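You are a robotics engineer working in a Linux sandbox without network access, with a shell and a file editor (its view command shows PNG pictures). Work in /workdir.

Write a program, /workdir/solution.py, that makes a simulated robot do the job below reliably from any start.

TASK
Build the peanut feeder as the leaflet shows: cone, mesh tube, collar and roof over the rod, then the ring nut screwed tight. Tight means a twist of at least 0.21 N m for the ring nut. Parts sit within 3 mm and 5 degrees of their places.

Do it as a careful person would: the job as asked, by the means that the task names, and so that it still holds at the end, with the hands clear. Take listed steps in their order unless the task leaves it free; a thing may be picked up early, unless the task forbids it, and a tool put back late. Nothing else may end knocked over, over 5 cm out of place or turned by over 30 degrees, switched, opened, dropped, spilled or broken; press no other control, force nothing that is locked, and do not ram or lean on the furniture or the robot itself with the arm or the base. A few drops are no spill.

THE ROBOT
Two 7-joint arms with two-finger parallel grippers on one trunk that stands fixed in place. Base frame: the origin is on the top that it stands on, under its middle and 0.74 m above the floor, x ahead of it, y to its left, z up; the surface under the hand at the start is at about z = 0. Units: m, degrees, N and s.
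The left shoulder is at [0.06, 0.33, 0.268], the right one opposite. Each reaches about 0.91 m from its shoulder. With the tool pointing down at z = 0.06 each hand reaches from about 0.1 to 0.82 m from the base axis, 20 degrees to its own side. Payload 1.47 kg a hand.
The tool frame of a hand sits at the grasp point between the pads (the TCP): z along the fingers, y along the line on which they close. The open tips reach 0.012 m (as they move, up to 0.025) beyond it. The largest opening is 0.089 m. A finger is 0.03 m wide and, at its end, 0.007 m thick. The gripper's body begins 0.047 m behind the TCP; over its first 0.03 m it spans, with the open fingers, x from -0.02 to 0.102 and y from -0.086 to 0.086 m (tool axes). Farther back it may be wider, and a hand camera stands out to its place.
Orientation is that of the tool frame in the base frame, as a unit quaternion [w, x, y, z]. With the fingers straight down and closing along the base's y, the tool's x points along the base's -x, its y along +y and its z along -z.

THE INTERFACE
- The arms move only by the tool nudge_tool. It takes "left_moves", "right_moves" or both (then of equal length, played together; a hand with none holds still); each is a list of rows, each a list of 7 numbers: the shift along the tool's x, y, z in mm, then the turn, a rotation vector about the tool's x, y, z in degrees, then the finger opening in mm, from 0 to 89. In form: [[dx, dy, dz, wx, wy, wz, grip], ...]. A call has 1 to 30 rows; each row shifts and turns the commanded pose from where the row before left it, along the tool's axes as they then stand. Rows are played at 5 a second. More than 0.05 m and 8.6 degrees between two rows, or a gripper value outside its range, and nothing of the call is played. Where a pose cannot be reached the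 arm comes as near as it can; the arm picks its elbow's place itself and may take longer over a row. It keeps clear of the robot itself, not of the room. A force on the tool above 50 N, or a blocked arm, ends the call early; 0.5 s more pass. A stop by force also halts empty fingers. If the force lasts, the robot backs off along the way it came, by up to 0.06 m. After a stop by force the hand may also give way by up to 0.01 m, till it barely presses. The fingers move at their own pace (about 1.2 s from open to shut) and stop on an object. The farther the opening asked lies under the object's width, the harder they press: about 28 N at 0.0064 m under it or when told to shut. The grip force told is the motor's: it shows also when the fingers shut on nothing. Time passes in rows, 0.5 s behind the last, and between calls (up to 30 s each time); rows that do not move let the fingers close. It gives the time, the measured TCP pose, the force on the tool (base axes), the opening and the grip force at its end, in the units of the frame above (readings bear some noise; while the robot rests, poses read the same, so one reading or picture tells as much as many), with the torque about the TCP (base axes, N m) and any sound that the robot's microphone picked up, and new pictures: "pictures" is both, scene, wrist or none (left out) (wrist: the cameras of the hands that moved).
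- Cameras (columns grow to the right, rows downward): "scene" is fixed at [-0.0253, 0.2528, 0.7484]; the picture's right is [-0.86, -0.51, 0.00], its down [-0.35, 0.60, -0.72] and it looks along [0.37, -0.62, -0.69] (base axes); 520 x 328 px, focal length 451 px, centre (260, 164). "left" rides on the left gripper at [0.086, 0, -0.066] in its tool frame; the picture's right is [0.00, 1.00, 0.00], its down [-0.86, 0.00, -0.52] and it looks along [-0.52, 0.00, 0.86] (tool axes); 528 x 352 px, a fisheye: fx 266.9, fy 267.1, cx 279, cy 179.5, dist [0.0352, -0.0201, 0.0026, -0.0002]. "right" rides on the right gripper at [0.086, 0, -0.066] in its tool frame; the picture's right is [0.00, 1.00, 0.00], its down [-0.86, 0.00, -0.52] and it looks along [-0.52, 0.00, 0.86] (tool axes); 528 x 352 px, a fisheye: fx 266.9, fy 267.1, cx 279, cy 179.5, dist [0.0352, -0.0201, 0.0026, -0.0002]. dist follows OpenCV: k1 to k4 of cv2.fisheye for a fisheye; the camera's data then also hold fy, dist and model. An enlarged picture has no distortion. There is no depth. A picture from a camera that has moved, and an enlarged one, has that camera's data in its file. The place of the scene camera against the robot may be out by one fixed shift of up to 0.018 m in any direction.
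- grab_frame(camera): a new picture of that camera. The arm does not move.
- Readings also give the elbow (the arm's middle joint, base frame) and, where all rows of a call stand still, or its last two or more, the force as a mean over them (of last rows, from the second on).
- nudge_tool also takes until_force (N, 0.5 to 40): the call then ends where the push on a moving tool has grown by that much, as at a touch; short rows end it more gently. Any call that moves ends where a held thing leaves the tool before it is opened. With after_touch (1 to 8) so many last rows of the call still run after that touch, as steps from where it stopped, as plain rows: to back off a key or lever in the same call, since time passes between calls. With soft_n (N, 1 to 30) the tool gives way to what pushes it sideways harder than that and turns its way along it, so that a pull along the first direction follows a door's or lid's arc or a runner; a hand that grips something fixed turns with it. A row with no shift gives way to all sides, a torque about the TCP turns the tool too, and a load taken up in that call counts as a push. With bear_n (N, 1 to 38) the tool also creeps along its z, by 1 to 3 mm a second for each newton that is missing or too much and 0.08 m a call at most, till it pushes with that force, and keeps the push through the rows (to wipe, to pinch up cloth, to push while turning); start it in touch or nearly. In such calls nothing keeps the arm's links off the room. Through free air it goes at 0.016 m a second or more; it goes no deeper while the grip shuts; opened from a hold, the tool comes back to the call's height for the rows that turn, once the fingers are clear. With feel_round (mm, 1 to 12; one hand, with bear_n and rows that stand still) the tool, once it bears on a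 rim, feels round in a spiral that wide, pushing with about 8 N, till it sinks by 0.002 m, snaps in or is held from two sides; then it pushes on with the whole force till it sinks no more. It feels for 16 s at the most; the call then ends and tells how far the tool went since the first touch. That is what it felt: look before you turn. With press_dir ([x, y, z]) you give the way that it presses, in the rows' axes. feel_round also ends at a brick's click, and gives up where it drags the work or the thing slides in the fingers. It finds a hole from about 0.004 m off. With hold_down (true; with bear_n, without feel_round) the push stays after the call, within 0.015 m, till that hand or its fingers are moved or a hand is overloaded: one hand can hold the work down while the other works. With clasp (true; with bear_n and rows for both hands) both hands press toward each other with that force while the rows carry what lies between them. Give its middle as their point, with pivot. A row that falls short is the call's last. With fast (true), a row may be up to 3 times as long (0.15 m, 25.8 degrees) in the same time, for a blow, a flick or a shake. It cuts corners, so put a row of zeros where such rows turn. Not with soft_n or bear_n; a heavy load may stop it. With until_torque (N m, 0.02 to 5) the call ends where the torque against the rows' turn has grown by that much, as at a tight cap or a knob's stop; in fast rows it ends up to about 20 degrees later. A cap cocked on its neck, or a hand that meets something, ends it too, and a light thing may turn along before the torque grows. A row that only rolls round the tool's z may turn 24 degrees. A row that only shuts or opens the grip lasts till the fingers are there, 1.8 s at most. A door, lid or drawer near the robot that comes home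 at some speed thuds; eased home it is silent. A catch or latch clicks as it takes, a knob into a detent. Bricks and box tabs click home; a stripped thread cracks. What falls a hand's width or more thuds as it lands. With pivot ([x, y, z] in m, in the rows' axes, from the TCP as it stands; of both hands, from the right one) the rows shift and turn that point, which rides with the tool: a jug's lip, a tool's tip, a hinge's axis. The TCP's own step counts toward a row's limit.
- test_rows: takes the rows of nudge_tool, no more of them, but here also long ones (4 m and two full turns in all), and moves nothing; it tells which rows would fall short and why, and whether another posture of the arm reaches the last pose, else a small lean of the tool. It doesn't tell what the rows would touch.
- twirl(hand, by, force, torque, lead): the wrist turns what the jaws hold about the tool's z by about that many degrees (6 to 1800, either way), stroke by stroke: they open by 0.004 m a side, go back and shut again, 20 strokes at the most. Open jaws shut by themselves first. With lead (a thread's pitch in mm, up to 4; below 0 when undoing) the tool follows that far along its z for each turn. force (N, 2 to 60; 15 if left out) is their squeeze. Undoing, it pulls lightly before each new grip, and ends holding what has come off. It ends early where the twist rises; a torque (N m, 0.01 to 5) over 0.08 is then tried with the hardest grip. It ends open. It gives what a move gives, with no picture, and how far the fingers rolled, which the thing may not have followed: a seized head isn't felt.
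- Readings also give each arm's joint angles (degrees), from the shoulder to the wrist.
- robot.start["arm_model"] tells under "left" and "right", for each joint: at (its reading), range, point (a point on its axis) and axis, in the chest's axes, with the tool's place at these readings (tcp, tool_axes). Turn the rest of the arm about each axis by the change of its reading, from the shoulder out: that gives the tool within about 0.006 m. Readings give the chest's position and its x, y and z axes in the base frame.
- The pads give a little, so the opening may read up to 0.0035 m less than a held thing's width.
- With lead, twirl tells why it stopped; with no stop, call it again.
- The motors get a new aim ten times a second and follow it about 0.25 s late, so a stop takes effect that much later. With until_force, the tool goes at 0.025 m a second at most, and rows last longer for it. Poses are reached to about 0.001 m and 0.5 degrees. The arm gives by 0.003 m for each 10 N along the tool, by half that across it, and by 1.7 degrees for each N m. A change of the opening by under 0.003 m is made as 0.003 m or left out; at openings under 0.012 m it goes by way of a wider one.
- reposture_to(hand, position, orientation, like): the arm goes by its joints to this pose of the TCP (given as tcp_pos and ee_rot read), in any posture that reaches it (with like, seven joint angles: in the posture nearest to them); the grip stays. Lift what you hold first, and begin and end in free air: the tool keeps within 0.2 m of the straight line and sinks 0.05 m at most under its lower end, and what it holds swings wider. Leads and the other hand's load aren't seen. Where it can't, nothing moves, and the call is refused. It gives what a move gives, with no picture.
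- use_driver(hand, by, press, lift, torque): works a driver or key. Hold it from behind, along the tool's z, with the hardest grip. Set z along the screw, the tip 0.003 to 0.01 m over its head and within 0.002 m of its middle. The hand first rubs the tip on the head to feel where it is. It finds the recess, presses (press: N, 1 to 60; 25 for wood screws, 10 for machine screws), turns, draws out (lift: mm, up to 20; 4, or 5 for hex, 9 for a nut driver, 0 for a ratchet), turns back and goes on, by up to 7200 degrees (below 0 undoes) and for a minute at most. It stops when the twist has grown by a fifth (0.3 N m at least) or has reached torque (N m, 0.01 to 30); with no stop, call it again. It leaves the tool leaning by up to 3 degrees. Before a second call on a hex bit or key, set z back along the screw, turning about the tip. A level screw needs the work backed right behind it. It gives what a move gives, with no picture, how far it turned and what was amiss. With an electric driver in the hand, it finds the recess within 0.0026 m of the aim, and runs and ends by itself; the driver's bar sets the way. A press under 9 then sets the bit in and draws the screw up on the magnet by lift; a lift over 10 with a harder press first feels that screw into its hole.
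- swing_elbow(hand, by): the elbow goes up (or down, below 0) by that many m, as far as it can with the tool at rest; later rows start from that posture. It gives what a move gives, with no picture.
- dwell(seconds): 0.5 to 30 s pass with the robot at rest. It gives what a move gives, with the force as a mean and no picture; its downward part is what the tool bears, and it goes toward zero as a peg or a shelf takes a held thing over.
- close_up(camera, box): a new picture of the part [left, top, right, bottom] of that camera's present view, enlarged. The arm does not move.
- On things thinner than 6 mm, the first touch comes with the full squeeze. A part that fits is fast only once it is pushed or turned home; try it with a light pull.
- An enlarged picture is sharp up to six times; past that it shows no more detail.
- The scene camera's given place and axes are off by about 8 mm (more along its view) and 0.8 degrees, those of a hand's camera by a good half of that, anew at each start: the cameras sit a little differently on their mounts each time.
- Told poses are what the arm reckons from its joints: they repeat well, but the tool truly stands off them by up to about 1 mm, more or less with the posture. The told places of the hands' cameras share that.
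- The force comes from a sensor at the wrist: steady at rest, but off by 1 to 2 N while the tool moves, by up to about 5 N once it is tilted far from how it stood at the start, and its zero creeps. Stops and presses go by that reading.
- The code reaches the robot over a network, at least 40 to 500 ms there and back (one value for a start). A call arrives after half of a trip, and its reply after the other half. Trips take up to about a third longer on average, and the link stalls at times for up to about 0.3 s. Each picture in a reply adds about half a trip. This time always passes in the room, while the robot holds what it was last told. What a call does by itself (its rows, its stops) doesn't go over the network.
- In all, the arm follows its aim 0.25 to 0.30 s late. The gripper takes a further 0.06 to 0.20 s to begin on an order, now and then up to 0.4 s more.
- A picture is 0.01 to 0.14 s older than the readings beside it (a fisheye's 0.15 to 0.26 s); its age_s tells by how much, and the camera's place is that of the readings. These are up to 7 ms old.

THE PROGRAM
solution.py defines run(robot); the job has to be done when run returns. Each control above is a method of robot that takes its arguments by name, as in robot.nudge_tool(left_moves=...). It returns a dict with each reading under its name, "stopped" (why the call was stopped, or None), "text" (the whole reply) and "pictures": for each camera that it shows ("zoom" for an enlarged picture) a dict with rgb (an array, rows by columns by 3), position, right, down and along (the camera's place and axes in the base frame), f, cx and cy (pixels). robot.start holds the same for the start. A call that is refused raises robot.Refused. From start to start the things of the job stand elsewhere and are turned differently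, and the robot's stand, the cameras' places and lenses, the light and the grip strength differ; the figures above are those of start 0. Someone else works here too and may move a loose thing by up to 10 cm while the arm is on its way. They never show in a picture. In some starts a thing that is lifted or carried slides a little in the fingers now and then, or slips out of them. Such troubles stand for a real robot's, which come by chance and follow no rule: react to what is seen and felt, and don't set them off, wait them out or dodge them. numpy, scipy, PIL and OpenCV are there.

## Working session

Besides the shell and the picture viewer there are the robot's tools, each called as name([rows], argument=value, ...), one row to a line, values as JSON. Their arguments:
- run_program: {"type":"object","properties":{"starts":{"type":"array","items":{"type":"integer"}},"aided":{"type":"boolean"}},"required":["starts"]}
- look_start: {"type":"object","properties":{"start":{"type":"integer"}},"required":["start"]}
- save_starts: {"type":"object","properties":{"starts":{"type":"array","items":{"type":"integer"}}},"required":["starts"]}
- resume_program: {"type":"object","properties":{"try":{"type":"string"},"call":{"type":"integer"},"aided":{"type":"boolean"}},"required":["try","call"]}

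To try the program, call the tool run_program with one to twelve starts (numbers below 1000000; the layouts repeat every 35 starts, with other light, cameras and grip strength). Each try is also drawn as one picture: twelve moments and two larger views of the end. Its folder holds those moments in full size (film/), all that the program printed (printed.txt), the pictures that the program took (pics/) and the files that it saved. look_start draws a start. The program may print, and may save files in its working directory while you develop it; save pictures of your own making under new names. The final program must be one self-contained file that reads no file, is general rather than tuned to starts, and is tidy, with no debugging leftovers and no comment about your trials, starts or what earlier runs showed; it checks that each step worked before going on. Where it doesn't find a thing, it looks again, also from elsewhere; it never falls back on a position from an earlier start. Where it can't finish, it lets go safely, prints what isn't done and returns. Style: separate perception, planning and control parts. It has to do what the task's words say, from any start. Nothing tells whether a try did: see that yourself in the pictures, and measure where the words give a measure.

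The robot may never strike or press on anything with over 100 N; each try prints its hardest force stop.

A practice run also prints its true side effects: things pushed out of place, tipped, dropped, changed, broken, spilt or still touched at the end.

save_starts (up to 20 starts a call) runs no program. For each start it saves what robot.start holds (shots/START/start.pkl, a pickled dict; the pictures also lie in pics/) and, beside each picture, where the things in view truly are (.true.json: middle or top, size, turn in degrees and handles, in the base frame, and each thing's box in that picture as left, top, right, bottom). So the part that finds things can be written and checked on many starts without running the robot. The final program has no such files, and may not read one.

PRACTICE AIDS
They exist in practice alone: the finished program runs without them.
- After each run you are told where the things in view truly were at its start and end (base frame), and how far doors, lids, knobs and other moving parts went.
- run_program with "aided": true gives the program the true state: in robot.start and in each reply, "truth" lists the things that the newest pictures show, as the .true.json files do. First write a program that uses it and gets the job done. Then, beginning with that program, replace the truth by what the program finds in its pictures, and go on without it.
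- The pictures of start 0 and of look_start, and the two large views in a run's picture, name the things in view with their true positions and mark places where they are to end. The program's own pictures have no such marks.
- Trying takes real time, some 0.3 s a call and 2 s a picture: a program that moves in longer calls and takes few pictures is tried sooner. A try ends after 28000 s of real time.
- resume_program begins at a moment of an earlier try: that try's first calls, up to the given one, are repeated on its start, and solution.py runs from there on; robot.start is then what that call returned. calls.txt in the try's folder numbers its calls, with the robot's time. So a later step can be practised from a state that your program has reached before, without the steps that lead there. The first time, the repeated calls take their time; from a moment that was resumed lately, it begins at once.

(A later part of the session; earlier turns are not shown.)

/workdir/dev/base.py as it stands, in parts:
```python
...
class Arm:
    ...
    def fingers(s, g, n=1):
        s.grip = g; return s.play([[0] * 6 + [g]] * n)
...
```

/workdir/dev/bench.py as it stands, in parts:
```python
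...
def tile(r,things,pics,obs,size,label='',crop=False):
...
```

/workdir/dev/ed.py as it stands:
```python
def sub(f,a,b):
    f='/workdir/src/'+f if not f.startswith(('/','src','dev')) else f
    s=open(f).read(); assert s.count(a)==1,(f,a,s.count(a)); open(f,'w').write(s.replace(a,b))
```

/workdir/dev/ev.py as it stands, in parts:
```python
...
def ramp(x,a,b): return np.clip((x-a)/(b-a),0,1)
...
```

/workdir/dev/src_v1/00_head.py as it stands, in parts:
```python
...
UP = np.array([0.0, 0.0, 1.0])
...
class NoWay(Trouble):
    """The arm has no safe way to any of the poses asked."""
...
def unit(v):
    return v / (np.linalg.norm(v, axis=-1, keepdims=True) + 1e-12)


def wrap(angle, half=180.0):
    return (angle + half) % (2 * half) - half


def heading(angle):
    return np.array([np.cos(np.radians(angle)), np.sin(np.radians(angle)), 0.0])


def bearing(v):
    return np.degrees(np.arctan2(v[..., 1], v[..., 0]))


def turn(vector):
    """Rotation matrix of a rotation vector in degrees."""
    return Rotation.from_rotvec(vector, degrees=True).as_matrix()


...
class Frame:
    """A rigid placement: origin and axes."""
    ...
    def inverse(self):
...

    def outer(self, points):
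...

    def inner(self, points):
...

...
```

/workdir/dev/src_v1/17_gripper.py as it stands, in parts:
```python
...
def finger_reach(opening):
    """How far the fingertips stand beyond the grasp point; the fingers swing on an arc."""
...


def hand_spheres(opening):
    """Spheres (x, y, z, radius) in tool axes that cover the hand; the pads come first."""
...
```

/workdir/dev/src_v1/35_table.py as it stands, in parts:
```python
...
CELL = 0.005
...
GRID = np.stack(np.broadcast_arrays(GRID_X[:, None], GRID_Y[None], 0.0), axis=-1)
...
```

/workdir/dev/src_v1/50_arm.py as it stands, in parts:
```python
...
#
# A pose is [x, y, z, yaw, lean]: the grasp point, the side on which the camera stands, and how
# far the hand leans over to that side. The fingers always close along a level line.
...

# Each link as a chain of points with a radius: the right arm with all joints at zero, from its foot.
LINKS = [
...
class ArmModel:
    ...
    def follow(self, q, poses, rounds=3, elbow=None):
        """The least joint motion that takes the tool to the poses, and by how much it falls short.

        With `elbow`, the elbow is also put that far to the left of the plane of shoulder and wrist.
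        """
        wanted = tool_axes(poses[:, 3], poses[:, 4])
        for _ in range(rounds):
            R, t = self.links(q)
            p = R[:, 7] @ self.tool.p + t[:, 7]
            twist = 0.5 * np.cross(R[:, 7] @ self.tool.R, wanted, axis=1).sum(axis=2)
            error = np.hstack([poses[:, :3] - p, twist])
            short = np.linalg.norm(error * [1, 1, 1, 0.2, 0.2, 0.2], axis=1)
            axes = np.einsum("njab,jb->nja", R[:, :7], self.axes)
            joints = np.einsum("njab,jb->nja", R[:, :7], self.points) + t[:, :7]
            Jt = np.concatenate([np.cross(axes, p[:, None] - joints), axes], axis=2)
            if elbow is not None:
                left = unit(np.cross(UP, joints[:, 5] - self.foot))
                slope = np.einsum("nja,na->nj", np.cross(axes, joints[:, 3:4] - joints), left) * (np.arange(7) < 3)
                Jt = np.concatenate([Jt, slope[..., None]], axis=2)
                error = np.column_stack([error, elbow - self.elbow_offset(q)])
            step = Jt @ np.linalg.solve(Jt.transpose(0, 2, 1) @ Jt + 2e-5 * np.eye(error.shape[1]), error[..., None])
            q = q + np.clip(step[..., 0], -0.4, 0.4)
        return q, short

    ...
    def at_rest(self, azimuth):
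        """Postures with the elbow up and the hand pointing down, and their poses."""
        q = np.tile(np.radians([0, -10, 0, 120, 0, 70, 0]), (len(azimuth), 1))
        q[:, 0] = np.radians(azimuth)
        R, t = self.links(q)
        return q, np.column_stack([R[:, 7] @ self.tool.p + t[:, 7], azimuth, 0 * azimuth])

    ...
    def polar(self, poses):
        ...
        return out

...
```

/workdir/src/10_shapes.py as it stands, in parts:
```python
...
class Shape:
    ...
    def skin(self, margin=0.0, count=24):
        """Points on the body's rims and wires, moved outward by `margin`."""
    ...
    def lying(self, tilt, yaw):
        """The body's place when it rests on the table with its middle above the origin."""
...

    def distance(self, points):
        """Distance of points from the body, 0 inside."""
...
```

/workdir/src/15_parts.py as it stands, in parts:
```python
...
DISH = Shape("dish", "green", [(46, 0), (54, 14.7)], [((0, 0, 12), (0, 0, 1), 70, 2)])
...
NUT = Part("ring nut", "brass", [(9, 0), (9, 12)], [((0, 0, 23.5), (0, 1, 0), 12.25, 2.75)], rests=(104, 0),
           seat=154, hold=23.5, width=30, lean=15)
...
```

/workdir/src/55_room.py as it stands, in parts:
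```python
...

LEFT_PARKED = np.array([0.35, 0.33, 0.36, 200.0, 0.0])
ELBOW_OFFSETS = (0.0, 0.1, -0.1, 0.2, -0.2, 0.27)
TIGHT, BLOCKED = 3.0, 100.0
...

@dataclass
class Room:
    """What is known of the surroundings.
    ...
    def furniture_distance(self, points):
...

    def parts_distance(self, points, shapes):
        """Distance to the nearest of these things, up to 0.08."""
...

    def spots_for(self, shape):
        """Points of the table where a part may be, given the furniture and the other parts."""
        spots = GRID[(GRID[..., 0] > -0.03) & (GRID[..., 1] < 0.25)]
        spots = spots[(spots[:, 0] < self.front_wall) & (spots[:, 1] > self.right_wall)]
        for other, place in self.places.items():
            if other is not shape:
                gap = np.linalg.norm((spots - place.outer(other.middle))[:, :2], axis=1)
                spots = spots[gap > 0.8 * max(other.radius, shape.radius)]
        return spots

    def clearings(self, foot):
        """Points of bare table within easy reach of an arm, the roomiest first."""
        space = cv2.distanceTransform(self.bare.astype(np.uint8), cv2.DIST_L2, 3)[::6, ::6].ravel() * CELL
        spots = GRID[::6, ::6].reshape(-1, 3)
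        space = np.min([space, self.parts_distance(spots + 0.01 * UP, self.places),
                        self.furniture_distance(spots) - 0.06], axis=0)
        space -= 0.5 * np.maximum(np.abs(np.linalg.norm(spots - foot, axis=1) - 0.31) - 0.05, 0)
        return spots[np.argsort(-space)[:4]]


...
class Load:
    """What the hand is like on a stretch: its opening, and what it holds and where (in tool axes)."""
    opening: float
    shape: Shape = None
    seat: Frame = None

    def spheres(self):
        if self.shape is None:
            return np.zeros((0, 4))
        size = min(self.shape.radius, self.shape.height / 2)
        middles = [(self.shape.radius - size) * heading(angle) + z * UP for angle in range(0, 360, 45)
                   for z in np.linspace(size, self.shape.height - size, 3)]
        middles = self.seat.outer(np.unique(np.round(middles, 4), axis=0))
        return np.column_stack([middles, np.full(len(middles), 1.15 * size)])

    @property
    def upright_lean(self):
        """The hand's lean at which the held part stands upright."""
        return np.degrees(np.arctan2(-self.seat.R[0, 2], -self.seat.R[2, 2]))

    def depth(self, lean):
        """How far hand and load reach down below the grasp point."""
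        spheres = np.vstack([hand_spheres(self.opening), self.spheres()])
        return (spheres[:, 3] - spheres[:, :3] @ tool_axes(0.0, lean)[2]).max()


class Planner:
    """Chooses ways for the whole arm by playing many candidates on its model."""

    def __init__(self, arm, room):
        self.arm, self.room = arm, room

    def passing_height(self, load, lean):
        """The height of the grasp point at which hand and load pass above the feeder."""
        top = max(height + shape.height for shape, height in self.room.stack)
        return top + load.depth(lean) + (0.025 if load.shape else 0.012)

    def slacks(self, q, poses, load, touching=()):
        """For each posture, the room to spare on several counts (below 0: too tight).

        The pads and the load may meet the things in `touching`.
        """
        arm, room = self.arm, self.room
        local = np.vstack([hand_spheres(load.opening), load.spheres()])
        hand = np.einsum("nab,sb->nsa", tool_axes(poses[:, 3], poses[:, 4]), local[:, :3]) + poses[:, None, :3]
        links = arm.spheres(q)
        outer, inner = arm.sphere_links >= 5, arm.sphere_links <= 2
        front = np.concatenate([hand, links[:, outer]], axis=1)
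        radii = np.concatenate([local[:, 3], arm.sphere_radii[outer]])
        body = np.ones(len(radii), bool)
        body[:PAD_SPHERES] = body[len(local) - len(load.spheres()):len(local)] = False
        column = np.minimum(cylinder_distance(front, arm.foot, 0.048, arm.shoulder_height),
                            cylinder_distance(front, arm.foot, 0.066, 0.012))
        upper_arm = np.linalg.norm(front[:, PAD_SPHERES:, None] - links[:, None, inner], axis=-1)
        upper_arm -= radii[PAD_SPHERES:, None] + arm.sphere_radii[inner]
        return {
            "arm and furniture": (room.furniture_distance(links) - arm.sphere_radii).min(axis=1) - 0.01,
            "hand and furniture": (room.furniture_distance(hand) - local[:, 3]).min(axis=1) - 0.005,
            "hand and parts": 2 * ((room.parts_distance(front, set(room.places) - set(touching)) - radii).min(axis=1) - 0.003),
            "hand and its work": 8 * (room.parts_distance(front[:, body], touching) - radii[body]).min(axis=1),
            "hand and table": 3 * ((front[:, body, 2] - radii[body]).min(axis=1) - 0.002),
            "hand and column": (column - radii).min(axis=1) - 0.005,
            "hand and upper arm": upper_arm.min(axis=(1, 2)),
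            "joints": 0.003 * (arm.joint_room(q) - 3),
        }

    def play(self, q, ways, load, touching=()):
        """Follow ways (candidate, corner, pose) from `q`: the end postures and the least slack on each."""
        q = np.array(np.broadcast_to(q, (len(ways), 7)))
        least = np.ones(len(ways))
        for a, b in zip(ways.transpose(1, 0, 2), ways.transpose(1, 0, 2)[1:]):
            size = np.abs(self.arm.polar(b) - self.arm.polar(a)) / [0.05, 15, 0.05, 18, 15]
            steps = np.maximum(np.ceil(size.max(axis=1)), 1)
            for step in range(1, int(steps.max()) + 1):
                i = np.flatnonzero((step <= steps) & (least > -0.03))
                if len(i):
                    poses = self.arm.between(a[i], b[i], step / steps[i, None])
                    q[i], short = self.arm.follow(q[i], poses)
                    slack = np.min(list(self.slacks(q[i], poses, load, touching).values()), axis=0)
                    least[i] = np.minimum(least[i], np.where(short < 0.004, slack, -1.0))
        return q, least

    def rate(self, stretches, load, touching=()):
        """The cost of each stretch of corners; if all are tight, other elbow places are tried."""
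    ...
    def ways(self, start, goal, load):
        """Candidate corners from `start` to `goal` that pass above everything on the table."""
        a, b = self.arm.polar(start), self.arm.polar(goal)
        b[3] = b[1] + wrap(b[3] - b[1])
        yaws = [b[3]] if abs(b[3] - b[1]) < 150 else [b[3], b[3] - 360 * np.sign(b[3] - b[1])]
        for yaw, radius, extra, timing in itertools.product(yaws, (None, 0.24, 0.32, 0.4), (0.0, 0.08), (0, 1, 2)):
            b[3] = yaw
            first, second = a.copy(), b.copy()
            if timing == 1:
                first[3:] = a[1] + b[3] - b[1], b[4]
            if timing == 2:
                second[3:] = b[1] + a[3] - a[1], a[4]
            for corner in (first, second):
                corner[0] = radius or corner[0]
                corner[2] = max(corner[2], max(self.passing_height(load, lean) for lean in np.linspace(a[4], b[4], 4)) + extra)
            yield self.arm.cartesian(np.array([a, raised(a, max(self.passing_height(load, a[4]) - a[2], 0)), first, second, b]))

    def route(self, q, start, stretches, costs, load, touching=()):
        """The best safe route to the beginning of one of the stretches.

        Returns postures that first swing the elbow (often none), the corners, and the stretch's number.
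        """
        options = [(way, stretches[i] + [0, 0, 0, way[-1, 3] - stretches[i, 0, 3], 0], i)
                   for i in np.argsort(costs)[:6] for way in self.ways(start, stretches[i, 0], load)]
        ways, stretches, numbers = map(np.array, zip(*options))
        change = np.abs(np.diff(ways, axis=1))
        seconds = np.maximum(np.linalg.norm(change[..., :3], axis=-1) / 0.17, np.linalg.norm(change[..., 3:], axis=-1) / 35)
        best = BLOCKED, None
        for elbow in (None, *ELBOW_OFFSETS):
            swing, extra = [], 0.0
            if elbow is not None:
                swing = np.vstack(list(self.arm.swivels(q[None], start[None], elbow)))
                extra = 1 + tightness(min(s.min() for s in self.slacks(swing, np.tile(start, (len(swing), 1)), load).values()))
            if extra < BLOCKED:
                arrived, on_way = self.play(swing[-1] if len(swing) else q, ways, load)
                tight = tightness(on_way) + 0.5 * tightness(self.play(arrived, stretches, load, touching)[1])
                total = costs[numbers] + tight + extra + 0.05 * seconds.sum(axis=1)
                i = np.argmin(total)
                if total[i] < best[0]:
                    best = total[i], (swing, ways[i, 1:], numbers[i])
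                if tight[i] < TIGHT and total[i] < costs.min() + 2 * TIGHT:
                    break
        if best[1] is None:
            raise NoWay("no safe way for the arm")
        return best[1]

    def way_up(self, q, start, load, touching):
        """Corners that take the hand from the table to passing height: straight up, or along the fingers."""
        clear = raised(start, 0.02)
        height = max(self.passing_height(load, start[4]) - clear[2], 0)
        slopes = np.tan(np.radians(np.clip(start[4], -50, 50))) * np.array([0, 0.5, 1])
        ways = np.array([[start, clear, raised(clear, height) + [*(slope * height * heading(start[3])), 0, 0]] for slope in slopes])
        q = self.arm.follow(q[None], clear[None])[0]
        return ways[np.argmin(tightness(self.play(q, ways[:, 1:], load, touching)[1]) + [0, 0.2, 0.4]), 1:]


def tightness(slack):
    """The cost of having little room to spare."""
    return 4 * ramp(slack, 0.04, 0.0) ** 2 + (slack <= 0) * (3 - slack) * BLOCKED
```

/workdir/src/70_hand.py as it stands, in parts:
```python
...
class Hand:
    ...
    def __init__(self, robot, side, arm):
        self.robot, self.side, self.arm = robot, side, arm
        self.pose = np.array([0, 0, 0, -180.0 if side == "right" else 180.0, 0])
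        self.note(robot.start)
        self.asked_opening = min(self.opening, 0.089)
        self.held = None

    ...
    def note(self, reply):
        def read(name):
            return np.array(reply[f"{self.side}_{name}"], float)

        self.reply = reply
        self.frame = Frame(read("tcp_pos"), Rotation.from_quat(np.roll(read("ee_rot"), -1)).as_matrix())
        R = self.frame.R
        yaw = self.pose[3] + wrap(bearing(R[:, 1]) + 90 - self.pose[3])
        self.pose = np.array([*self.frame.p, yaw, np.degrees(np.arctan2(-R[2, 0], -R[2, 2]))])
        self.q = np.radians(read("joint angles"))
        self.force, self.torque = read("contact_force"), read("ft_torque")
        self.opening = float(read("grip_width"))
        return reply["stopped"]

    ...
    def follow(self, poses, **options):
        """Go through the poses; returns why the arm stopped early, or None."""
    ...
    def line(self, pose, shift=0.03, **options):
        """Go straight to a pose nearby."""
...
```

```bash
cd /workdir && cp -r src dev/src_v2 && cd dev && python3 - <<'E'
from ed import sub
import re
s=open('../src/50_arm.py').read()
a=s.index('# A pose is'); b=s.index('# Each link as a chain')
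s=s[:a]+'''# A pose is [x, y, z, yaw, lean, bank]: the grasp point, the side on which the camera stands, how
# far the hand leans over to that side, and how far it leans across, which tips the closing line.
# ----------------------------------------------------------------------------------------------

def tool_axes(poses):
    yaw, lean, bank = np.moveaxis(np.radians(poses)[..., -3:, None], -2, 0)
    side = np.concatenate([np.cos(yaw), np.sin(yaw), 0 * yaw], axis=-1)
    y, z = np.cross(side, UP), -np.sin(lean) * side - np.cos(lean) * UP
    return np.stack([np.cos(lean) * side - np.sin(lean) * UP,
                     np.cos(bank) * y + np.sin(bank) * z, np.cos(bank) * z - np.sin(bank) * y], axis=-1)


def tool_frame(pose):
    return Frame(np.array(pose[:3]), tool_axes(pose))


def lean_and_bank(up):
    """The hand's angles at which a direction, given in tool axes, points up."""
    return np.degrees([np.arctan2(-up[0], np.hypot(up[1], up[2])), np.arctan2(-up[1], -up[2])])


def pose_with(tool_point, at, yaw, lean, bank=0.0):
    """The pose(s) in which a point given in tool axes lies at `at`."""
    angles = np.stack(np.broadcast_arrays(yaw, lean, bank), axis=-1)
    p = at - (tool_axes(angles) @ np.asarray(tool_point)[..., None])[..., 0]
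    return np.concatenate(np.broadcast_arrays(p, angles), axis=-1)


def raised(pose, by):
    return pose + np.multiply.outer(by, [0, 0, 1, 0, 0, 0])


def yawed(pose, by):
    return pose + np.multiply.outer(by, [0, 0, 0, 1, 0, 0])


def drawn_back(pose, by):
    """The pose(s) moved back along the fingers."""
    back = np.array(pose, float)
    back[..., :3] -= by * tool_axes(back)[..., 2]
    return back


'''+s[b:]
s=s.replace('wanted = tool_axes(poses[:, 3], poses[:, 4])','wanted = tool_axes(poses)').replace('azimuth, 0 * azimuth])','np.outer(azimuth, [1, 0, 0])])')
open('../src/50_arm.py','w').write(s)

f='55_room.py'
sub(f,'200.0, 0.0])','200.0, 0.0, 0.0])')
sub(f,'''    def spots_for(self, shape):
        """Points of the table where a part may be, given the furniture and the other parts."""
        spots = GRID[(GRID[..., 0] > -0.03) & (GRID[..., 1] < 0.25)]
        spots = spots[(spots[:, 0] < self.front_wall) & (spots[:, 1] > self.right_wall)]
        for other, place in self.places.items():
            if other is not shape:
''','''    def spots_for(self, shape, fallen):
        """Points of the table where a part may be; only one that has fallen may lie on another."""
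        spots = GRID[(GRID[..., 0] > -0.06) & (GRID[..., 1] < 0.25)]
        spots = spots[(spots[:, 0] < self.front_wall) & (spots[:, 1] > self.right_wall)]
        for other, place in self.places.items():
            if other is not shape and not fallen:
''')
s=open('../src/'+f).read(); a=s.index('    def clearings('); b=s.index('@dataclass\nclass Load')
s=s[:a]+'''    def clearings(self, foot, near, radius):
        """A few points of bare table, each with a cost: best are roomy ones, close by and in easy reach of the arm."""
        space = cv2.distanceTransform(self.bare.astype(np.uint8), cv2.DIST_L2, 3)[::3, ::3].ravel() * CELL
        spots = GRID[::3, ::3].reshape(-1, 3)
        space = np.min([space, self.parts_distance(spots + 0.01 * UP, self.places),
                        self.furniture_distance(spots) - 0.06], axis=0)
        costs = 200 * np.maximum(min(radius + 0.04, 0.08) - space, 0) + 3 * np.linalg.norm((spots - near)[:, :2], axis=1)
        costs += 30 * np.maximum(np.abs(np.linalg.norm(spots - foot, axis=1) - 0.31) - 0.07, 0)
        for _ in range(4):
            best = np.argmin(costs)
            yield spots[best], costs[best]
            costs[np.linalg.norm(spots - spots[best], axis=1) < 0.06] = np.inf


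'''+s[b:]
a=s.index('    @property\n    def upright_lean'); b=s.index('class Planner')
s=s[:a]+'''    @property
    def upright(self):
        """The hand's lean and bank at which the held part stands upright."""
        return lean_and_bank(self.seat.R[:, 2])

    def depth(self, poses):
        """How far hand and load reach down below the grasp point."""
        spheres = np.vstack([hand_spheres(self.opening), self.spheres()])
        return (spheres[:, 3] - tool_axes(poses)[..., 2, :] @ spheres[:, :3].T).max(axis=-1)


'''+s[b:]
open('../src/'+f,'w').write(s)
sub(f,'def passing_height(self, load, lean):','def passing_height(self, load, poses):')
sub(f,'load.depth(lean)','load.depth(poses)')
sub(f,'tool_axes(poses[:, 3], poses[:, 4])','tool_axes(poses)')
sub(f,'''    def play(self, q, ways, load, touching=()):
        """Follow ways (candidate, corner, pose) from `q`: the end postures and the least slack on each."""
''','''    def least_slack(self, q, poses, load, touching=(), grace=0.0):
        return np.min(np.array(list(self.slacks(q, poses, load, touching).values())) + grace, axis=0)

    def play(self, q, ways, load, touching=(), grace=0.0):
        """Follow ways (candidate, corner, pose) from `q`: the end postures and the least slack on each."""
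''')
sub(f,'[0.05, 15, 0.05, 18, 15]','[0.05, 15, 0.05, 18, 15, 15]')
sub(f,'slack = np.min(list(self.slacks(q[i], poses, load, touching).values()), axis=0)','slack = self.least_slack(q[i], poses, load, touching, grace)')
sub(f,'''                first[3:] = a[1] + b[3] - b[1], b[4]''','''                first[3:] = a[1] + b[3] - b[1], *b[4:]''')
sub(f,'''second[3:] = b[1] + a[3] - a[1], a[4]''','''second[3:] = b[1] + a[3] - a[1], *a[4:]''')
sub(f,'''        for yaw, radius, extra, timing in''','''        heights = self.passing_height(load, np.linspace(a, b, 5))
        for yaw, radius, extra, timing in''')
sub(f,'max(self.passing_height(load, lean) for lean in np.linspace(a[4], b[4], 4)) + extra)','heights.max() + extra)')
sub(f,'max(self.passing_height(load, a[4]) - a[2], 0)','max(heights[0] - a[2], 0)')
sub(f,'stretches[i] + [0, 0, 0, way[-1, 3] - stretches[i, 0, 3], 0], i)','yawed(stretches[i], way[-1, 3] - stretches[i, 0, 3]), i)')
sub(f,'''        Returns postures that first swing the elbow (often none), the corners, and the stretch's number.
        """
''','''        Returns postures that first swing the elbow (often none), the corners, and the stretch's number.
        Where the arm already stands too tight, a route may be as tight, but no worse.
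        """
        grace = np.maximum(0.004 - np.array(list(self.slacks(q[None], start[None], load).values())), 0)
''')
sub(f,'tightness(min(s.min() for s in self.slacks(swing, np.tile(start, (len(swing), 1)), load).values()))','tightness(self.least_slack(swing, np.tile(start, (len(swing), 1)), load, grace=grace).min())')
sub(f,'self.play(swing[-1] if len(swing) else q, ways, load)','self.play(swing[-1] if len(swing) else q, ways, load, grace=grace)')
s=open('../src/'+f).read(); a=s.index('    def way_up('); b=s.index('def tightness')
s=s[:a]+'''    def climbed(self, poses, load, slant=1.0):
        """The poses taken up to passing height, `slant` times as slantwise as the fingers point, or as is wise."""
        height = np.maximum(self.passing_height(load, poses) - poses[..., 2], 0.01)[..., None]
        back = -tool_axes(poses)[..., 2]
        aside = slant * back[..., :2] / np.maximum(back[..., 2:], 0.75)
        return poses + height * np.concatenate([aside, np.broadcast_to([1, 0, 0, 0], (*aside.shape[:-1], 4))], axis=-1)

    def way_up(self, q, start, load):
        """Corners that take the hand from the table to passing height: straight up, or along the fingers."""
        clear = raised(start, 0.02)
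        ways = np.array([[clear, self.climbed(clear, load, slant)] for slant in (0, 0.5, 1)])
        q = self.arm.follow(q[None], clear[None])[0]
        return ways[np.argmin(tightness(self.play(q, ways, load)[1]) + [0, 0.2, 0.4])]


'''+s[b:]
open('../src/'+f,'w').write(s)

f='70_hand.py'
sub(f,'180.0, 0])','180.0, 0, 0])')
sub(f,'''        R = self.frame.R
        yaw = self.pose[3] + wrap(bearing(R[:, 1]) + 90 - self.pose[3])
        self.pose = np.array([*self.frame.p, yaw, np.degrees(np.arctan2(-R[2, 0], -R[2, 2]))])
''','''        yaw = self.pose[3] + wrap(bearing(self.frame.R[:, 0]) - self.pose[3])
        self.pose = np.array([*self.frame.p, yaw, *lean_and_bank(self.frame.R[2])])
''')
E
cat > ../src/60_grips.py <<'E'


# ----------------------------------------------------------------------------------------------
# Planning: how to take a part and bring it to the rod
# ----------------------------------------------------------------------------------------------

YAWS = np.arange(-180.0, 180.0, 15.0)
PAD_HALF_WIDTH = 0.015
LAST_STRETCH = 0.05
RELEASE = 0.016
CLEAR_OF_RING = 0.04
STROKE = 90.0
DETOUR = 12.0


@dataclass
class Grip:
    """The fingers on one of a part's handles, with the hand at a yaw and a lean."""
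    part: Part
    handle: Handle
    yaw: float
    lean: float

    @property
    def opening(self):
        return self.handle.width + (0.013 if self.part is NUT else 0.02)

    @property
    def fit_for_rod(self):
        return self.handle is self.part.handles[0]

    def angles(self, place):
        """The hand's angles, squared up to the part unless that stands on end and is round."""
        if self.part is not NUT and on_end(place):
            return self.yaw, self.lean, 0.0
        facing = bearing(place.R[:, 0 if self.part is NUT else 2])
        return self.yaw + wrap(facing - self.yaw, 45), self.lean, 0.0

    def seatings(self, place):
        """Poses for the shut fingers, and how well the handle lies on the pads in each.

        That is below 0 where the fingers would meet the table or the rest of the part.
        """
        handle, tip, angles = self.handle, finger_reach(self.handle.width), self.angles(place)
        contacts = place.outer(np.outer(np.linspace(*handle.span, 5), UP))
        if handle.kind == "ends":
            contacts[:, 2] = 0.003
        across, depth = np.meshgrid(np.arange(-0.016, 0.0161, 0.001), np.arange(0, 0.0145, 0.0005))
        poses = pose_with(np.column_stack([across.ravel(), 0 * across.ravel(), tip - depth.ravel()]), contacts[2], *angles)
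        R = tool_axes(angles)
        edges = [(x, 0) for x in np.linspace(-1, 1, 13)] + [(x, back) for x in (-1, 1) for back in (0.004, 0.01, 0.018)]
        outline = poses[:, None, :3] + np.array([(PAD_HALF_WIDTH * x, handle.width / 2 + 0.001, tip - back) for x, back in edges]) @ R.T
        clear = (outline[..., 2].min(axis=1) > 0.0004) & (self.part.distance(place.inner(outline)).min(axis=1) > 0.0009)
        local = (contacts - poses[:, None, :3]) @ R
        margins = np.minimum(PAD_HALF_WIDTH - np.abs(local[..., 0]), tip - local[..., 2])
        return poses, np.where(clear, np.sqrt(np.clip(margins / 0.009, 0, 1)).mean(axis=1) - np.abs(across.ravel()) - depth.ravel(), -1)

    def pose(self, place):
        poses, firmness = self.seatings(place)
        return poses[np.argmax(firmness)]

    def firmness(self, place):
        return self.seatings(place)[1].max()


class Pinch(Grip):
    """The fingers above and below the rim of an overturned roof."""

    def seatings(self, place):
        (r1, z1), (r0, z0) = self.part.profile[1:3]
        spoke = place.inner(place.p + heading(self.yaw + self.lean)) if on_end(place) else place.R[2]
        spoke = unit(spoke * [1, 1, 0])
        rim, outward = place.outer(r1 * spoke + z1 / 2 * UP), place.R @ unit((r1 - r0) * spoke + (z1 - z0) * UP)
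        yaw = self.yaw + wrap(bearing(place.R @ spoke) - self.lean - self.yaw)
        _, _, bank = np.degrees(np.arctan2(outward @ heading(yaw - 90), outward[2])) * UP
        return pose_with([0, 0, finger_reach(0) - 0.018], rim, yaw, 0.0, bank)[None], np.ones(1)


def on_end(place):
    return abs(place.R[2, 2]) > 0.9


def possible_grips(part, place):
    """Families of grips; in each the part sits alike in the hand."""
    standing, facing = place.tilt < 45, bearing(place.R[:, 0 if part is NUT else 2])
    leans = (-30, -15, 0, 10, 20, 28, 35, 42, 50) if standing else (-60, -52, -45, -35, -25, -15, -8, 0, 8, 15, 25, 35, 45)
    families = []
    for handle in part.handles[:1] if standing else part.handles:
        if handle.kind == "shell":
            families += [[Pinch(part, handle, yaw - side, side) for yaw in (YAWS if on_end(place) else [bearing(place.R[:, 2] * -place.R[2, 2])])]
                         for side in (-90, 90)]
        elif part is not NUT and on_end(place):
            families += [[Grip(part, handle, yaw, lean) for yaw in YAWS] for lean in leans]
        else:
            first = facing + 90 * (part is NUT and handle.kind != "ends")
            families += [[Grip(part, handle, yaw, lean)] for yaw in (first, first + 180) for lean in leans]
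    return families


def descents(planner, load, at, yaws, lean, bank):
    """Stretches that bring the held part's foot straight down to a point."""
    poses = pose_with(load.seat.p, at, yaws, lean, bank)
    return np.stack([planner.climbed(raised(poses, 0.015), load, slant=0), poses], axis=1)


def threadings(planner, load):
    """Stretches that bring the held part upright down the rod to its seat, and their costs."""
    seat = planner.room.places[DISH].outer(load.shape.seat * UP)
    stretches = descents(planner, load, seat, YAWS, *load.upright)
    opened = Load(load.shape.handles[0].width + RELEASE, load.shape, load.seat)
    return stretches, planner.rate(stretches, opened, [DISH])


def turnings(load, grip):
    """The hand's leans and banks for laying a part down, with a cost for not laying it as it usually rests."""
    angles = np.array([(0, 0, a) if isinstance(grip, Pinch) else (0, a, 0) for a in range(-70, 71, 5)], float)
    ups = tool_axes(angles)[:, 2] @ load.seat.R
    usual = load.shape.lying(load.shape.rests[0], 0).R[2]
    costs = np.degrees(np.arccos(np.clip(np.maximum(ups @ usual, ups @ (usual * [1, -1, 1])), -1, 1))) / 12
    return angles[:, 1:], costs + (np.abs(angles).max(axis=1) / 50) ** 2


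def grip_choices(planner, part):
    """Grips on a part with their approaches and costs; those that do not reach the rod cost `DETOUR` more."""
    place, choices = planner.room.places[part], []
    for family in possible_grips(part, place):
        grip, firmness = family[0], family[0].firmness(place)
        if firmness < 0.25:
            continue
        poses, hand = np.array([grip.pose(place) for grip in family]), Load(grip.opening)
        near = drawn_back(poses, LAST_STRETCH)
        stretches = np.stack([planner.climbed(near, hand), near, poses], axis=1)
        costs = planner.rate(stretches, hand, [part]) + 8 * max(0.7 - firmness, 0)
        load = Load(grip.opening, part, tool_frame(poses[0]).inverse() @ place)
        onward = DETOUR + turnings(load, grip)[1].min() + 2 * (grip.handle.kind == "ends")
        if costs.min() < BLOCKED and grip.fit_for_rod and abs(load.upright[1]) < 45:
            onward = min(threadings(planner, load)[1].min(), onward)
        if place.tilt < 45:
            costs += abs(grip.lean - part.lean) / 12
        elif grip.fit_for_rod:
            costs += abs(abs(grip.lean) - part.lean) / 10 + 2 * (load.upright[0] > 0)
        choices += zip(family, stretches, costs + onward)
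    if not choices:
        raise NoWay(f"the fingers find no hold on the {part.name}")
    grips, stretches, costs = zip(*choices)
    return grips, np.array(stretches), np.array(costs)


def layings(planner, load, grip, near):
    """Stretches that set the held part down in a clearing, turned so that it is easy to take again."""
    shape, (tilts, tilt_costs) = load.shape, turnings(load, grip)
    stretches, costs = [], []
    for (clearing, cost), k in itertools.product(planner.room.clearings(planner.arm.foot, near, shape.reach),
                                                 np.argsort(tilt_costs)[:7:2]):
        rest = Frame(np.zeros(3), tool_axes([0, *tilts[k]]) @ load.seat.R)
        foot = -(rest.R @ shape.middle) * [1, 1, 0] - (shape.skin() @ rest.R[2]).min() * UP
        stretches.append(descents(planner, load, clearing + np.array([turn(yaw * UP) @ foot for yaw in YAWS]), YAWS, *tilts[k]))
        astray = wrap(bearing(rest.R[:, 2]) + YAWS - bearing(clearing - planner.arm.foot))
        costs.append(cost + tilt_costs[k] + (shape is NUT) * np.abs(astray) / 30)
    stretches = np.concatenate(stretches)
    stretches = np.concatenate([stretches, drawn_back(stretches[:, 1:], 0.03)], axis=1)
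    return stretches, np.concatenate(costs) + planner.rate(stretches, load)


def screwing_pose(feeder, yaw, foot_height):
    """The hand above the nut, its fingertips just clear of the nut's body."""
    return pose_with([0, 0, finger_reach(0.005)], feeder.outer((foot_height + NUT.profile[-1, 1] + 0.002) * UP), yaw, 0.0)


def strokes(planner):
    """Stretches that come down over the nut and turn through one stroke, and their costs."""
    poses = screwing_pose(planner.room.places[DISH], YAWS, NUT.seat)
    stretches = np.stack([raised(poses, 0.06), poses, yawed(poses, -STROKE)], axis=1)
    return stretches, planner.rate(stretches, Load(CLEAR_OF_RING), [DISH])


def viewpoints(planner, camera, load, point, yaw, lean, distance, above_axis):
    """Poses that show a point `above_axis` degrees up in the picture; they cost more the less they are as wished."""
    turns, leans, nearer = np.array(list(itertools.product(
        range(-180, 180, 20), (0, -12, 12, -25, 25, -45), (0, 0.06, -0.05, -0.1)))).T
    ray = turn([above_axis, 0, 0])[:, 2]
    poses = pose_with(camera.outer(np.outer(distance - nearer, ray)), point, yaw + turns, lean + leans)
    high = poses[:, 2] > planner.passing_height(load, poses)
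    cramped = ramp(planner.arm.polar(poses)[:, 0], 0.18, 0.05) + ramp(poses[:, 0] - planner.arm.foot[0], 0.02, -0.1)
    costs = np.abs(turns) / 50 + np.abs(leans) / 15 + np.abs(nearer) * 8 + 3 * cramped
    return poses[high, None], costs[high] + planner.rate(poses[high, None], load)
E
```

```text
(no output)
```

```bash
cd /workdir; wc -l src/* dev/dbg.py; cat src/00_head.py src/10_shapes.py src/15_parts.py src/17_gripper.py
```

```text
  105 src/00_head.py
  110 src/10_shapes.py
   43 src/15_parts.py
   38 src/17_gripper.py
  104 src/20_camera.py
  193 src/30_fit.py
   78 src/35_table.py
   45 src/40_search.py
  156 src/50_arm.py
  252 src/55_room.py
  186 src/60_grips.py
  103 src/70_hand.py
   40 src/75_eyes.py
  110 src/77_scout.py
  226 src/80_moves.py
  164 src/90_job.py
   62 dev/dbg.py
 2015 total
"""Build the peanut feeder: cone, mesh tube, collar and roof over the rod, then the ring nut.

The right arm does the work and sees with its own camera; the left arm is parked.
Lengths are in metres and angles in degrees unless a name says otherwise.
"""
import itertools
from dataclasses import dataclass, field

import cv2
import numpy as np
from scipy.spatial.transform import Rotation

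UP = np.array([0.0, 0.0, 1.0])
FISHEYE_FIELD = 1.05


class Trouble(Exception):
    """A step did not work; its caller may look again and retry."""


class NoWay(Trouble):
    """The arm has no safe way to any of the poses asked."""


class Lost(Trouble):
    """A thing is not at the place where it was taken to be."""
    complaint = "is not where it was"

    def __init__(self, shape, place):
        super().__init__(f"the {shape.name} {self.complaint}")
        self.shape, self.place = shape, place


class Slipped(Lost):
    complaint = "slipped out of the fingers"


class GiveUp(Exception):
    """The job cannot be finished."""


# ----------------------------------------------------------------------------------------------
# Geometry
# ----------------------------------------------------------------------------------------------

def unit(v):
    return v / (np.linalg.norm(v, axis=-1, keepdims=True) + 1e-12)


def wrap(angle, half=180.0):
    return (angle + half) % (2 * half) - half


def heading(angle):
    return np.array([np.cos(np.radians(angle)), np.sin(np.radians(angle)), 0.0])


def bearing(v):
    return np.degrees(np.arctan2(v[..., 1], v[..., 0]))


def turn(vector):
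    """Rotation matrix of a rotation vector in degrees."""
    return Rotation.from_rotvec(vector, degrees=True).as_matrix()


def angle_between(a, b):
    return np.degrees(np.arctan2(np.linalg.norm(np.cross(a, b)), np.dot(a, b)))


def ramp(x, low, high):
    """0 at `low`, 1 at `high`, linear between."""
    return np.clip((x - low) / (high - low), 0.0, 1.0)


def circle(radius, axis, count):
    """Points round the origin, about an axis that is square to x."""
    a = np.linspace(0, 2 * np.pi, count, endpoint=False)
    return radius * (np.outer(np.cos(a), [1, 0, 0]) + np.outer(np.sin(a), np.cross(axis, [1, 0, 0])))


@dataclass
class Frame:
    """A rigid placement: origin and axes."""
    p: np.ndarray
    R: np.ndarray = field(default_factory=lambda: np.eye(3))

    def __matmul__(self, other):
        return Frame(self.outer(other.p), self.R @ other.R)

    def inverse(self):
        return Frame(-self.p @ self.R, self.R.T)

    def outer(self, points):
        return np.asarray(points) @ self.R.T + self.p

    def inner(self, points):
        return (np.asarray(points) - self.p) @ self.R

    def shifted(self, shift):
        return Frame(self.p + shift, self.R)

    @property
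    def tilt(self):
        return angle_between(self.R[:, 2], UP)


# ----------------------------------------------------------------------------------------------
# The parts' shapes
# ----------------------------------------------------------------------------------------------

class Shape:
    """A body of revolution about z with its foot at z = 0, plus rings of round wire.

    `profile` lists (radius, height) from the foot up; a ring is (middle, axis, radius, wire radius).
    `bore` is the radius of the hole in its top. All these are given in millimetres.
    `rests` lists the tilts at which the body can lie on a table, the usual one first.
    """

    def __init__(self, name, material, profile, rings=(), bore=0, rests=(0,)):
        self.name, self.material, self.bore, self.rests = name, material, bore / 1000, rests
        self.profile = np.array(profile, float) / 1000
        self.rings = [(np.array(c) / 1000, np.array(a, float), r / 1000, w / 1000) for c, a, r, w in rings]
        self.radius = max([self.profile[:, 0].max()] + [r + w for _, _, r, w in self.rings])
        self.height = max([self.profile[-1, 1]]
                          + [c[2] + w + r * (1 - a[2]) for c, a, r, w in self.rings])
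        self.middle = self.height / 2 * UP
        self.reach = np.hypot(self.radius, self.height / 2)

    def skin(self, margin=0.0, count=24):
        """Points on the body's rims and wires, moved outward by `margin`."""
        points = [circle(r + margin, UP, count) + (z + margin * (2 * z / self.height - 1)) * UP for r, z in self.profile]
        for middle, axis, radius, wire in self.rings:
            thick = max(wire + margin, 0)
            points += [circle(radius + thick * out, axis, count) + middle + thick * along * axis
                       for out, along in ((1, 0), (0, 1), (0, -1))]
        return np.vstack(points)

    def lying(self, tilt, yaw):
        """The body's place when it rests on the table with its middle above the origin."""
        R = turn(yaw * UP) @ turn([tilt, 0, 0])
        return Frame(-(R @ self.middle) * [1, 1, 0] - (self.skin() @ R[2]).min() * UP, R)

    def distance(self, points):
        """Distance of points from the body, 0 inside."""
        rz = np.stack([np.hypot(points[..., 0], points[..., 1]), points[..., 2]], axis=-1)
        r, z = self.profile.T
        corners = np.vstack([[0, z[0]], self.profile, [0, z[-1]]])
        d = np.full(points.shape[:-1], np.inf)
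        for a, b in zip(corners, corners[1:]):
            t = np.clip((rz - a) @ (b - a) / ((b - a) @ (b - a)), 0, 1)
            d = np.minimum(d, np.linalg.norm(rz - a - t[..., None] * (b - a), axis=-1))
        d[rz[..., 0] < np.interp(rz[..., 1], z, r, left=0, right=0)] = 0
        for middle, axis, radius, wire in self.rings:
            along = (points - middle) @ axis
            across = np.linalg.norm(points - middle - along[..., None] * axis, axis=-1)
            d = np.minimum(d, np.maximum(np.hypot(across - radius, along) - wire, 0))
        return d

    def hides(self, eye, points, beyond=-0.002):
        """Whether the lines of sight from `eye` to `points`, made longer by `beyond`, meet the body."""
        rays = unit(points - eye)
        t = rays @ (self.middle - eye) - self.reach
        end = np.minimum(t + 2 * self.reach, np.linalg.norm(points - eye, axis=-1) + beyond)
        met = np.zeros(len(points), bool)
        going = (np.linalg.norm(np.cross(rays, self.middle - eye), axis=-1) < self.reach) & (t < end)
        for _ in range(80):
            i = np.flatnonzero(going)
            if not len(i):
                break
            d = self.distance(eye + rays[i] * t[i, None])
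            met[i] = d < 5e-5
            t[i] += np.maximum(d, 2e-4)
            going[i] = ~met[i] & (t[i] < end[i])
        return met

    def rims(self):
        return [*self.profile, (self.bore, self.height)]

    def shows(self, eye, points):
        """Whether points on the body's edges can be seen from `eye`."""
        return ~self.hides(eye, points, beyond=-0.0004)

    def outline(self, eye):
        """Points of the edges seen from `eye`, the outward direction at each, and which are on the silhouette."""
        spacing = max(self.radius / 14, 0.001)
        points, tangents = [], []
        for r, z in self.rims():
            rim = circle(r, UP, int(2 * np.pi * r / spacing))
            points.append(rim + z * UP)
            tangents.append(np.cross(UP, rim))
        for (r0, z0), (r1, z1) in zip(self.profile, self.profile[1:]):
            cosine = (r0 + (r1 - r0) / (z1 - z0 + 1e-9) * (eye[2] - z0)) / (np.hypot(*eye[:2]) + 1e-9)
            if z1 > z0 and abs(cosine) < 1:
                for side in (-1, 1):
                    spoke = heading(bearing(eye) + side * np.degrees(np.arccos(cosine)))
                    a, b = r0 * spoke + z0 * UP, r1 * spoke + z1 * UP
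                    line = np.linspace(a, b, int(np.linalg.norm(b - a) / spacing) + 3)[1:-1]
                    points.append(line)
                    tangents.append(np.tile(b - a, (len(line), 1)))
        for middle, axis, radius, wire in self.rings:
            core = circle(radius, axis, int(2 * np.pi * radius / spacing))
            tangent = np.cross(axis, core)
            across = unit(np.cross(tangent, core + middle - eye))
            points += [core + middle + wire * across, core + middle - wire * across]
            tangents += [tangent, tangent]
        points = np.vstack(points)
        across = unit(np.cross(np.vstack(tangents), points - eye))
        ahead = self.hides(eye, points + 2e-4 * across, beyond=1.0)
        behind = self.hides(eye, points - 2e-4 * across, beyond=1.0)
        outer = ahead != behind
        seen = outer | self.shows(eye, points)
        return points[seen], np.where(ahead[:, None], -across, across)[seen], outer[seen]


class Part(Shape):
    """A shape that goes over the rod.

    Its foot ends at the height `seat`. The fingers take it `hold` above its foot, where it is
    `width` wide, best with the hand leaning by `lean`.
    """

    def __init__(self, *shape, seat, hold, width, lean, **more):
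        super().__init__(*shape, **more)
        self.seat, self.hold, self.width, self.lean = seat / 1000, hold / 1000, width / 1000, lean


class Mesh(Part):
    """A tube that can be seen through, but for a solid band at each end."""
    BAND = 0.007

    def rims(self):
        return itertools.product((self.bore, self.radius), (0, self.BAND, self.height - self.BAND, self.height))

    def shows(self, eye, points):
        spokes, view = points * [1, 1, 0], eye - points
        outside = np.linalg.norm(spokes, axis=1) > (self.bore + self.radius) / 2
        upper = (points[:, 2] + 0.001) % (self.height - self.BAND) > self.BAND / 2
        return (outside == (np.sum(view * spokes, axis=1) > 0)) | (upper == (view[:, 2] > 0))


DISH = Shape("dish", "green", [(46, 0), (54, 14.7)], [((0, 0, 12), (0, 0, 1), 70, 2)])
ROD = Shape("rod", "steel", [(3, 0), (3, 157), (2, 158)])
CONE = Part("cone", "yellow", [(23, 0), (23, 2), (9, 18), (9, 33)], bore=3.5, rests=(0, 113),
            seat=4, hold=21.5, width=18, lean=35)
TUBE = Mesh("mesh tube", "steel", [(27.4, 0), (27.4, 110)], bore=25.4, rests=(0, 90),
            seat=4, hold=90, width=56, lean=20)
COLLAR = Part("collar", "black", [(23, 0), (25, 8), (29, 8), (29, 12), (9, 12), (9, 24)], bore=3.5,
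              seat=106, hold=15.5, width=18, lean=10)
ROOF = Part("roof", "green", [(56, 0), (56, 1.8), (12, 20), (12, 36)], bore=3.5,
            seat=114, hold=23, width=24, lean=5)
NUT = Part("ring nut", "brass", [(9, 0), (9, 12)], [((0, 0, 23.5), (0, 1, 0), 12.25, 2.75)], rests=(104, 0),
           seat=154, hold=23.5, width=30, lean=15)
PARTS = (CONE, TUBE, COLLAR, ROOF, NUT)

NUT_THICKNESS = 0.0055
THREAD_PITCH = 0.001
THREAD_LENGTH = 0.004


# ----------------------------------------------------------------------------------------------
# The gripper's shape, in tool axes
# ----------------------------------------------------------------------------------------------

def finger_reach(opening):
    """How far the fingertips stand beyond the grasp point; the fingers swing on an arc."""
    return np.interp(opening, [0.0, 0.018, 0.032, 0.042, 0.056, 0.075, 0.089],
                     [0.0245, 0.025, 0.0246, 0.0237, 0.0214, 0.0168, 0.012])


def hand_spheres(opening):
    """Spheres (x, y, z, radius) in tool axes that cover the hand; the pads come first."""
    half, tip = opening / 2, finger_reach(opening)
    pads = [(x, side * (half + 0.004), tip - back, 0.004)
            for side in (-1, 1) for x in (-0.011, 0.0, 0.011) for back in (0.004, 0.02, 0.036)]
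    links = [(0, side * (half + out), z, r) for side in (-1, 1)
             for out, z, r in ((0.014, tip - 0.042, 0.014), (0.028, -0.05, 0.018))]
    body = [(0, y, -0.068, 0.022) for y in (-0.032, 0, 0.032)]
    body += [(0, -0.018, -0.095, 0.036), (0, 0.018, -0.095, 0.036), (0, 0, -0.13, 0.042),
             (-0.044, 0, -0.095, 0.02), (-0.044, 0, -0.115, 0.02),
             (0.092, 0, -0.087, 0.022), (0.068, 0, -0.112, 0.02)]
    return np.array(pads + links + body)


PAD_SPHERES = 18


def finger_boxes(opening, margin):
    """Point clouds of the boxes that cover the fingers."""
    half, tip = opening / 2, finger_reach(opening)
    for side, (wide, thick, back, front) in itertools.product(
            (-1, 1), ((0.015, 0.0075, -0.045, 0.0), (0.015, 0.014, -0.06, -0.015), (0.019, 0.04, -0.075, -0.036))):
        yield np.array(list(itertools.product(
            np.linspace(-wide - margin, wide + margin, 3),
            side * np.linspace(half - margin, half + thick + margin, 3),
            np.linspace(tip + back, tip + front + margin, 4))))
```

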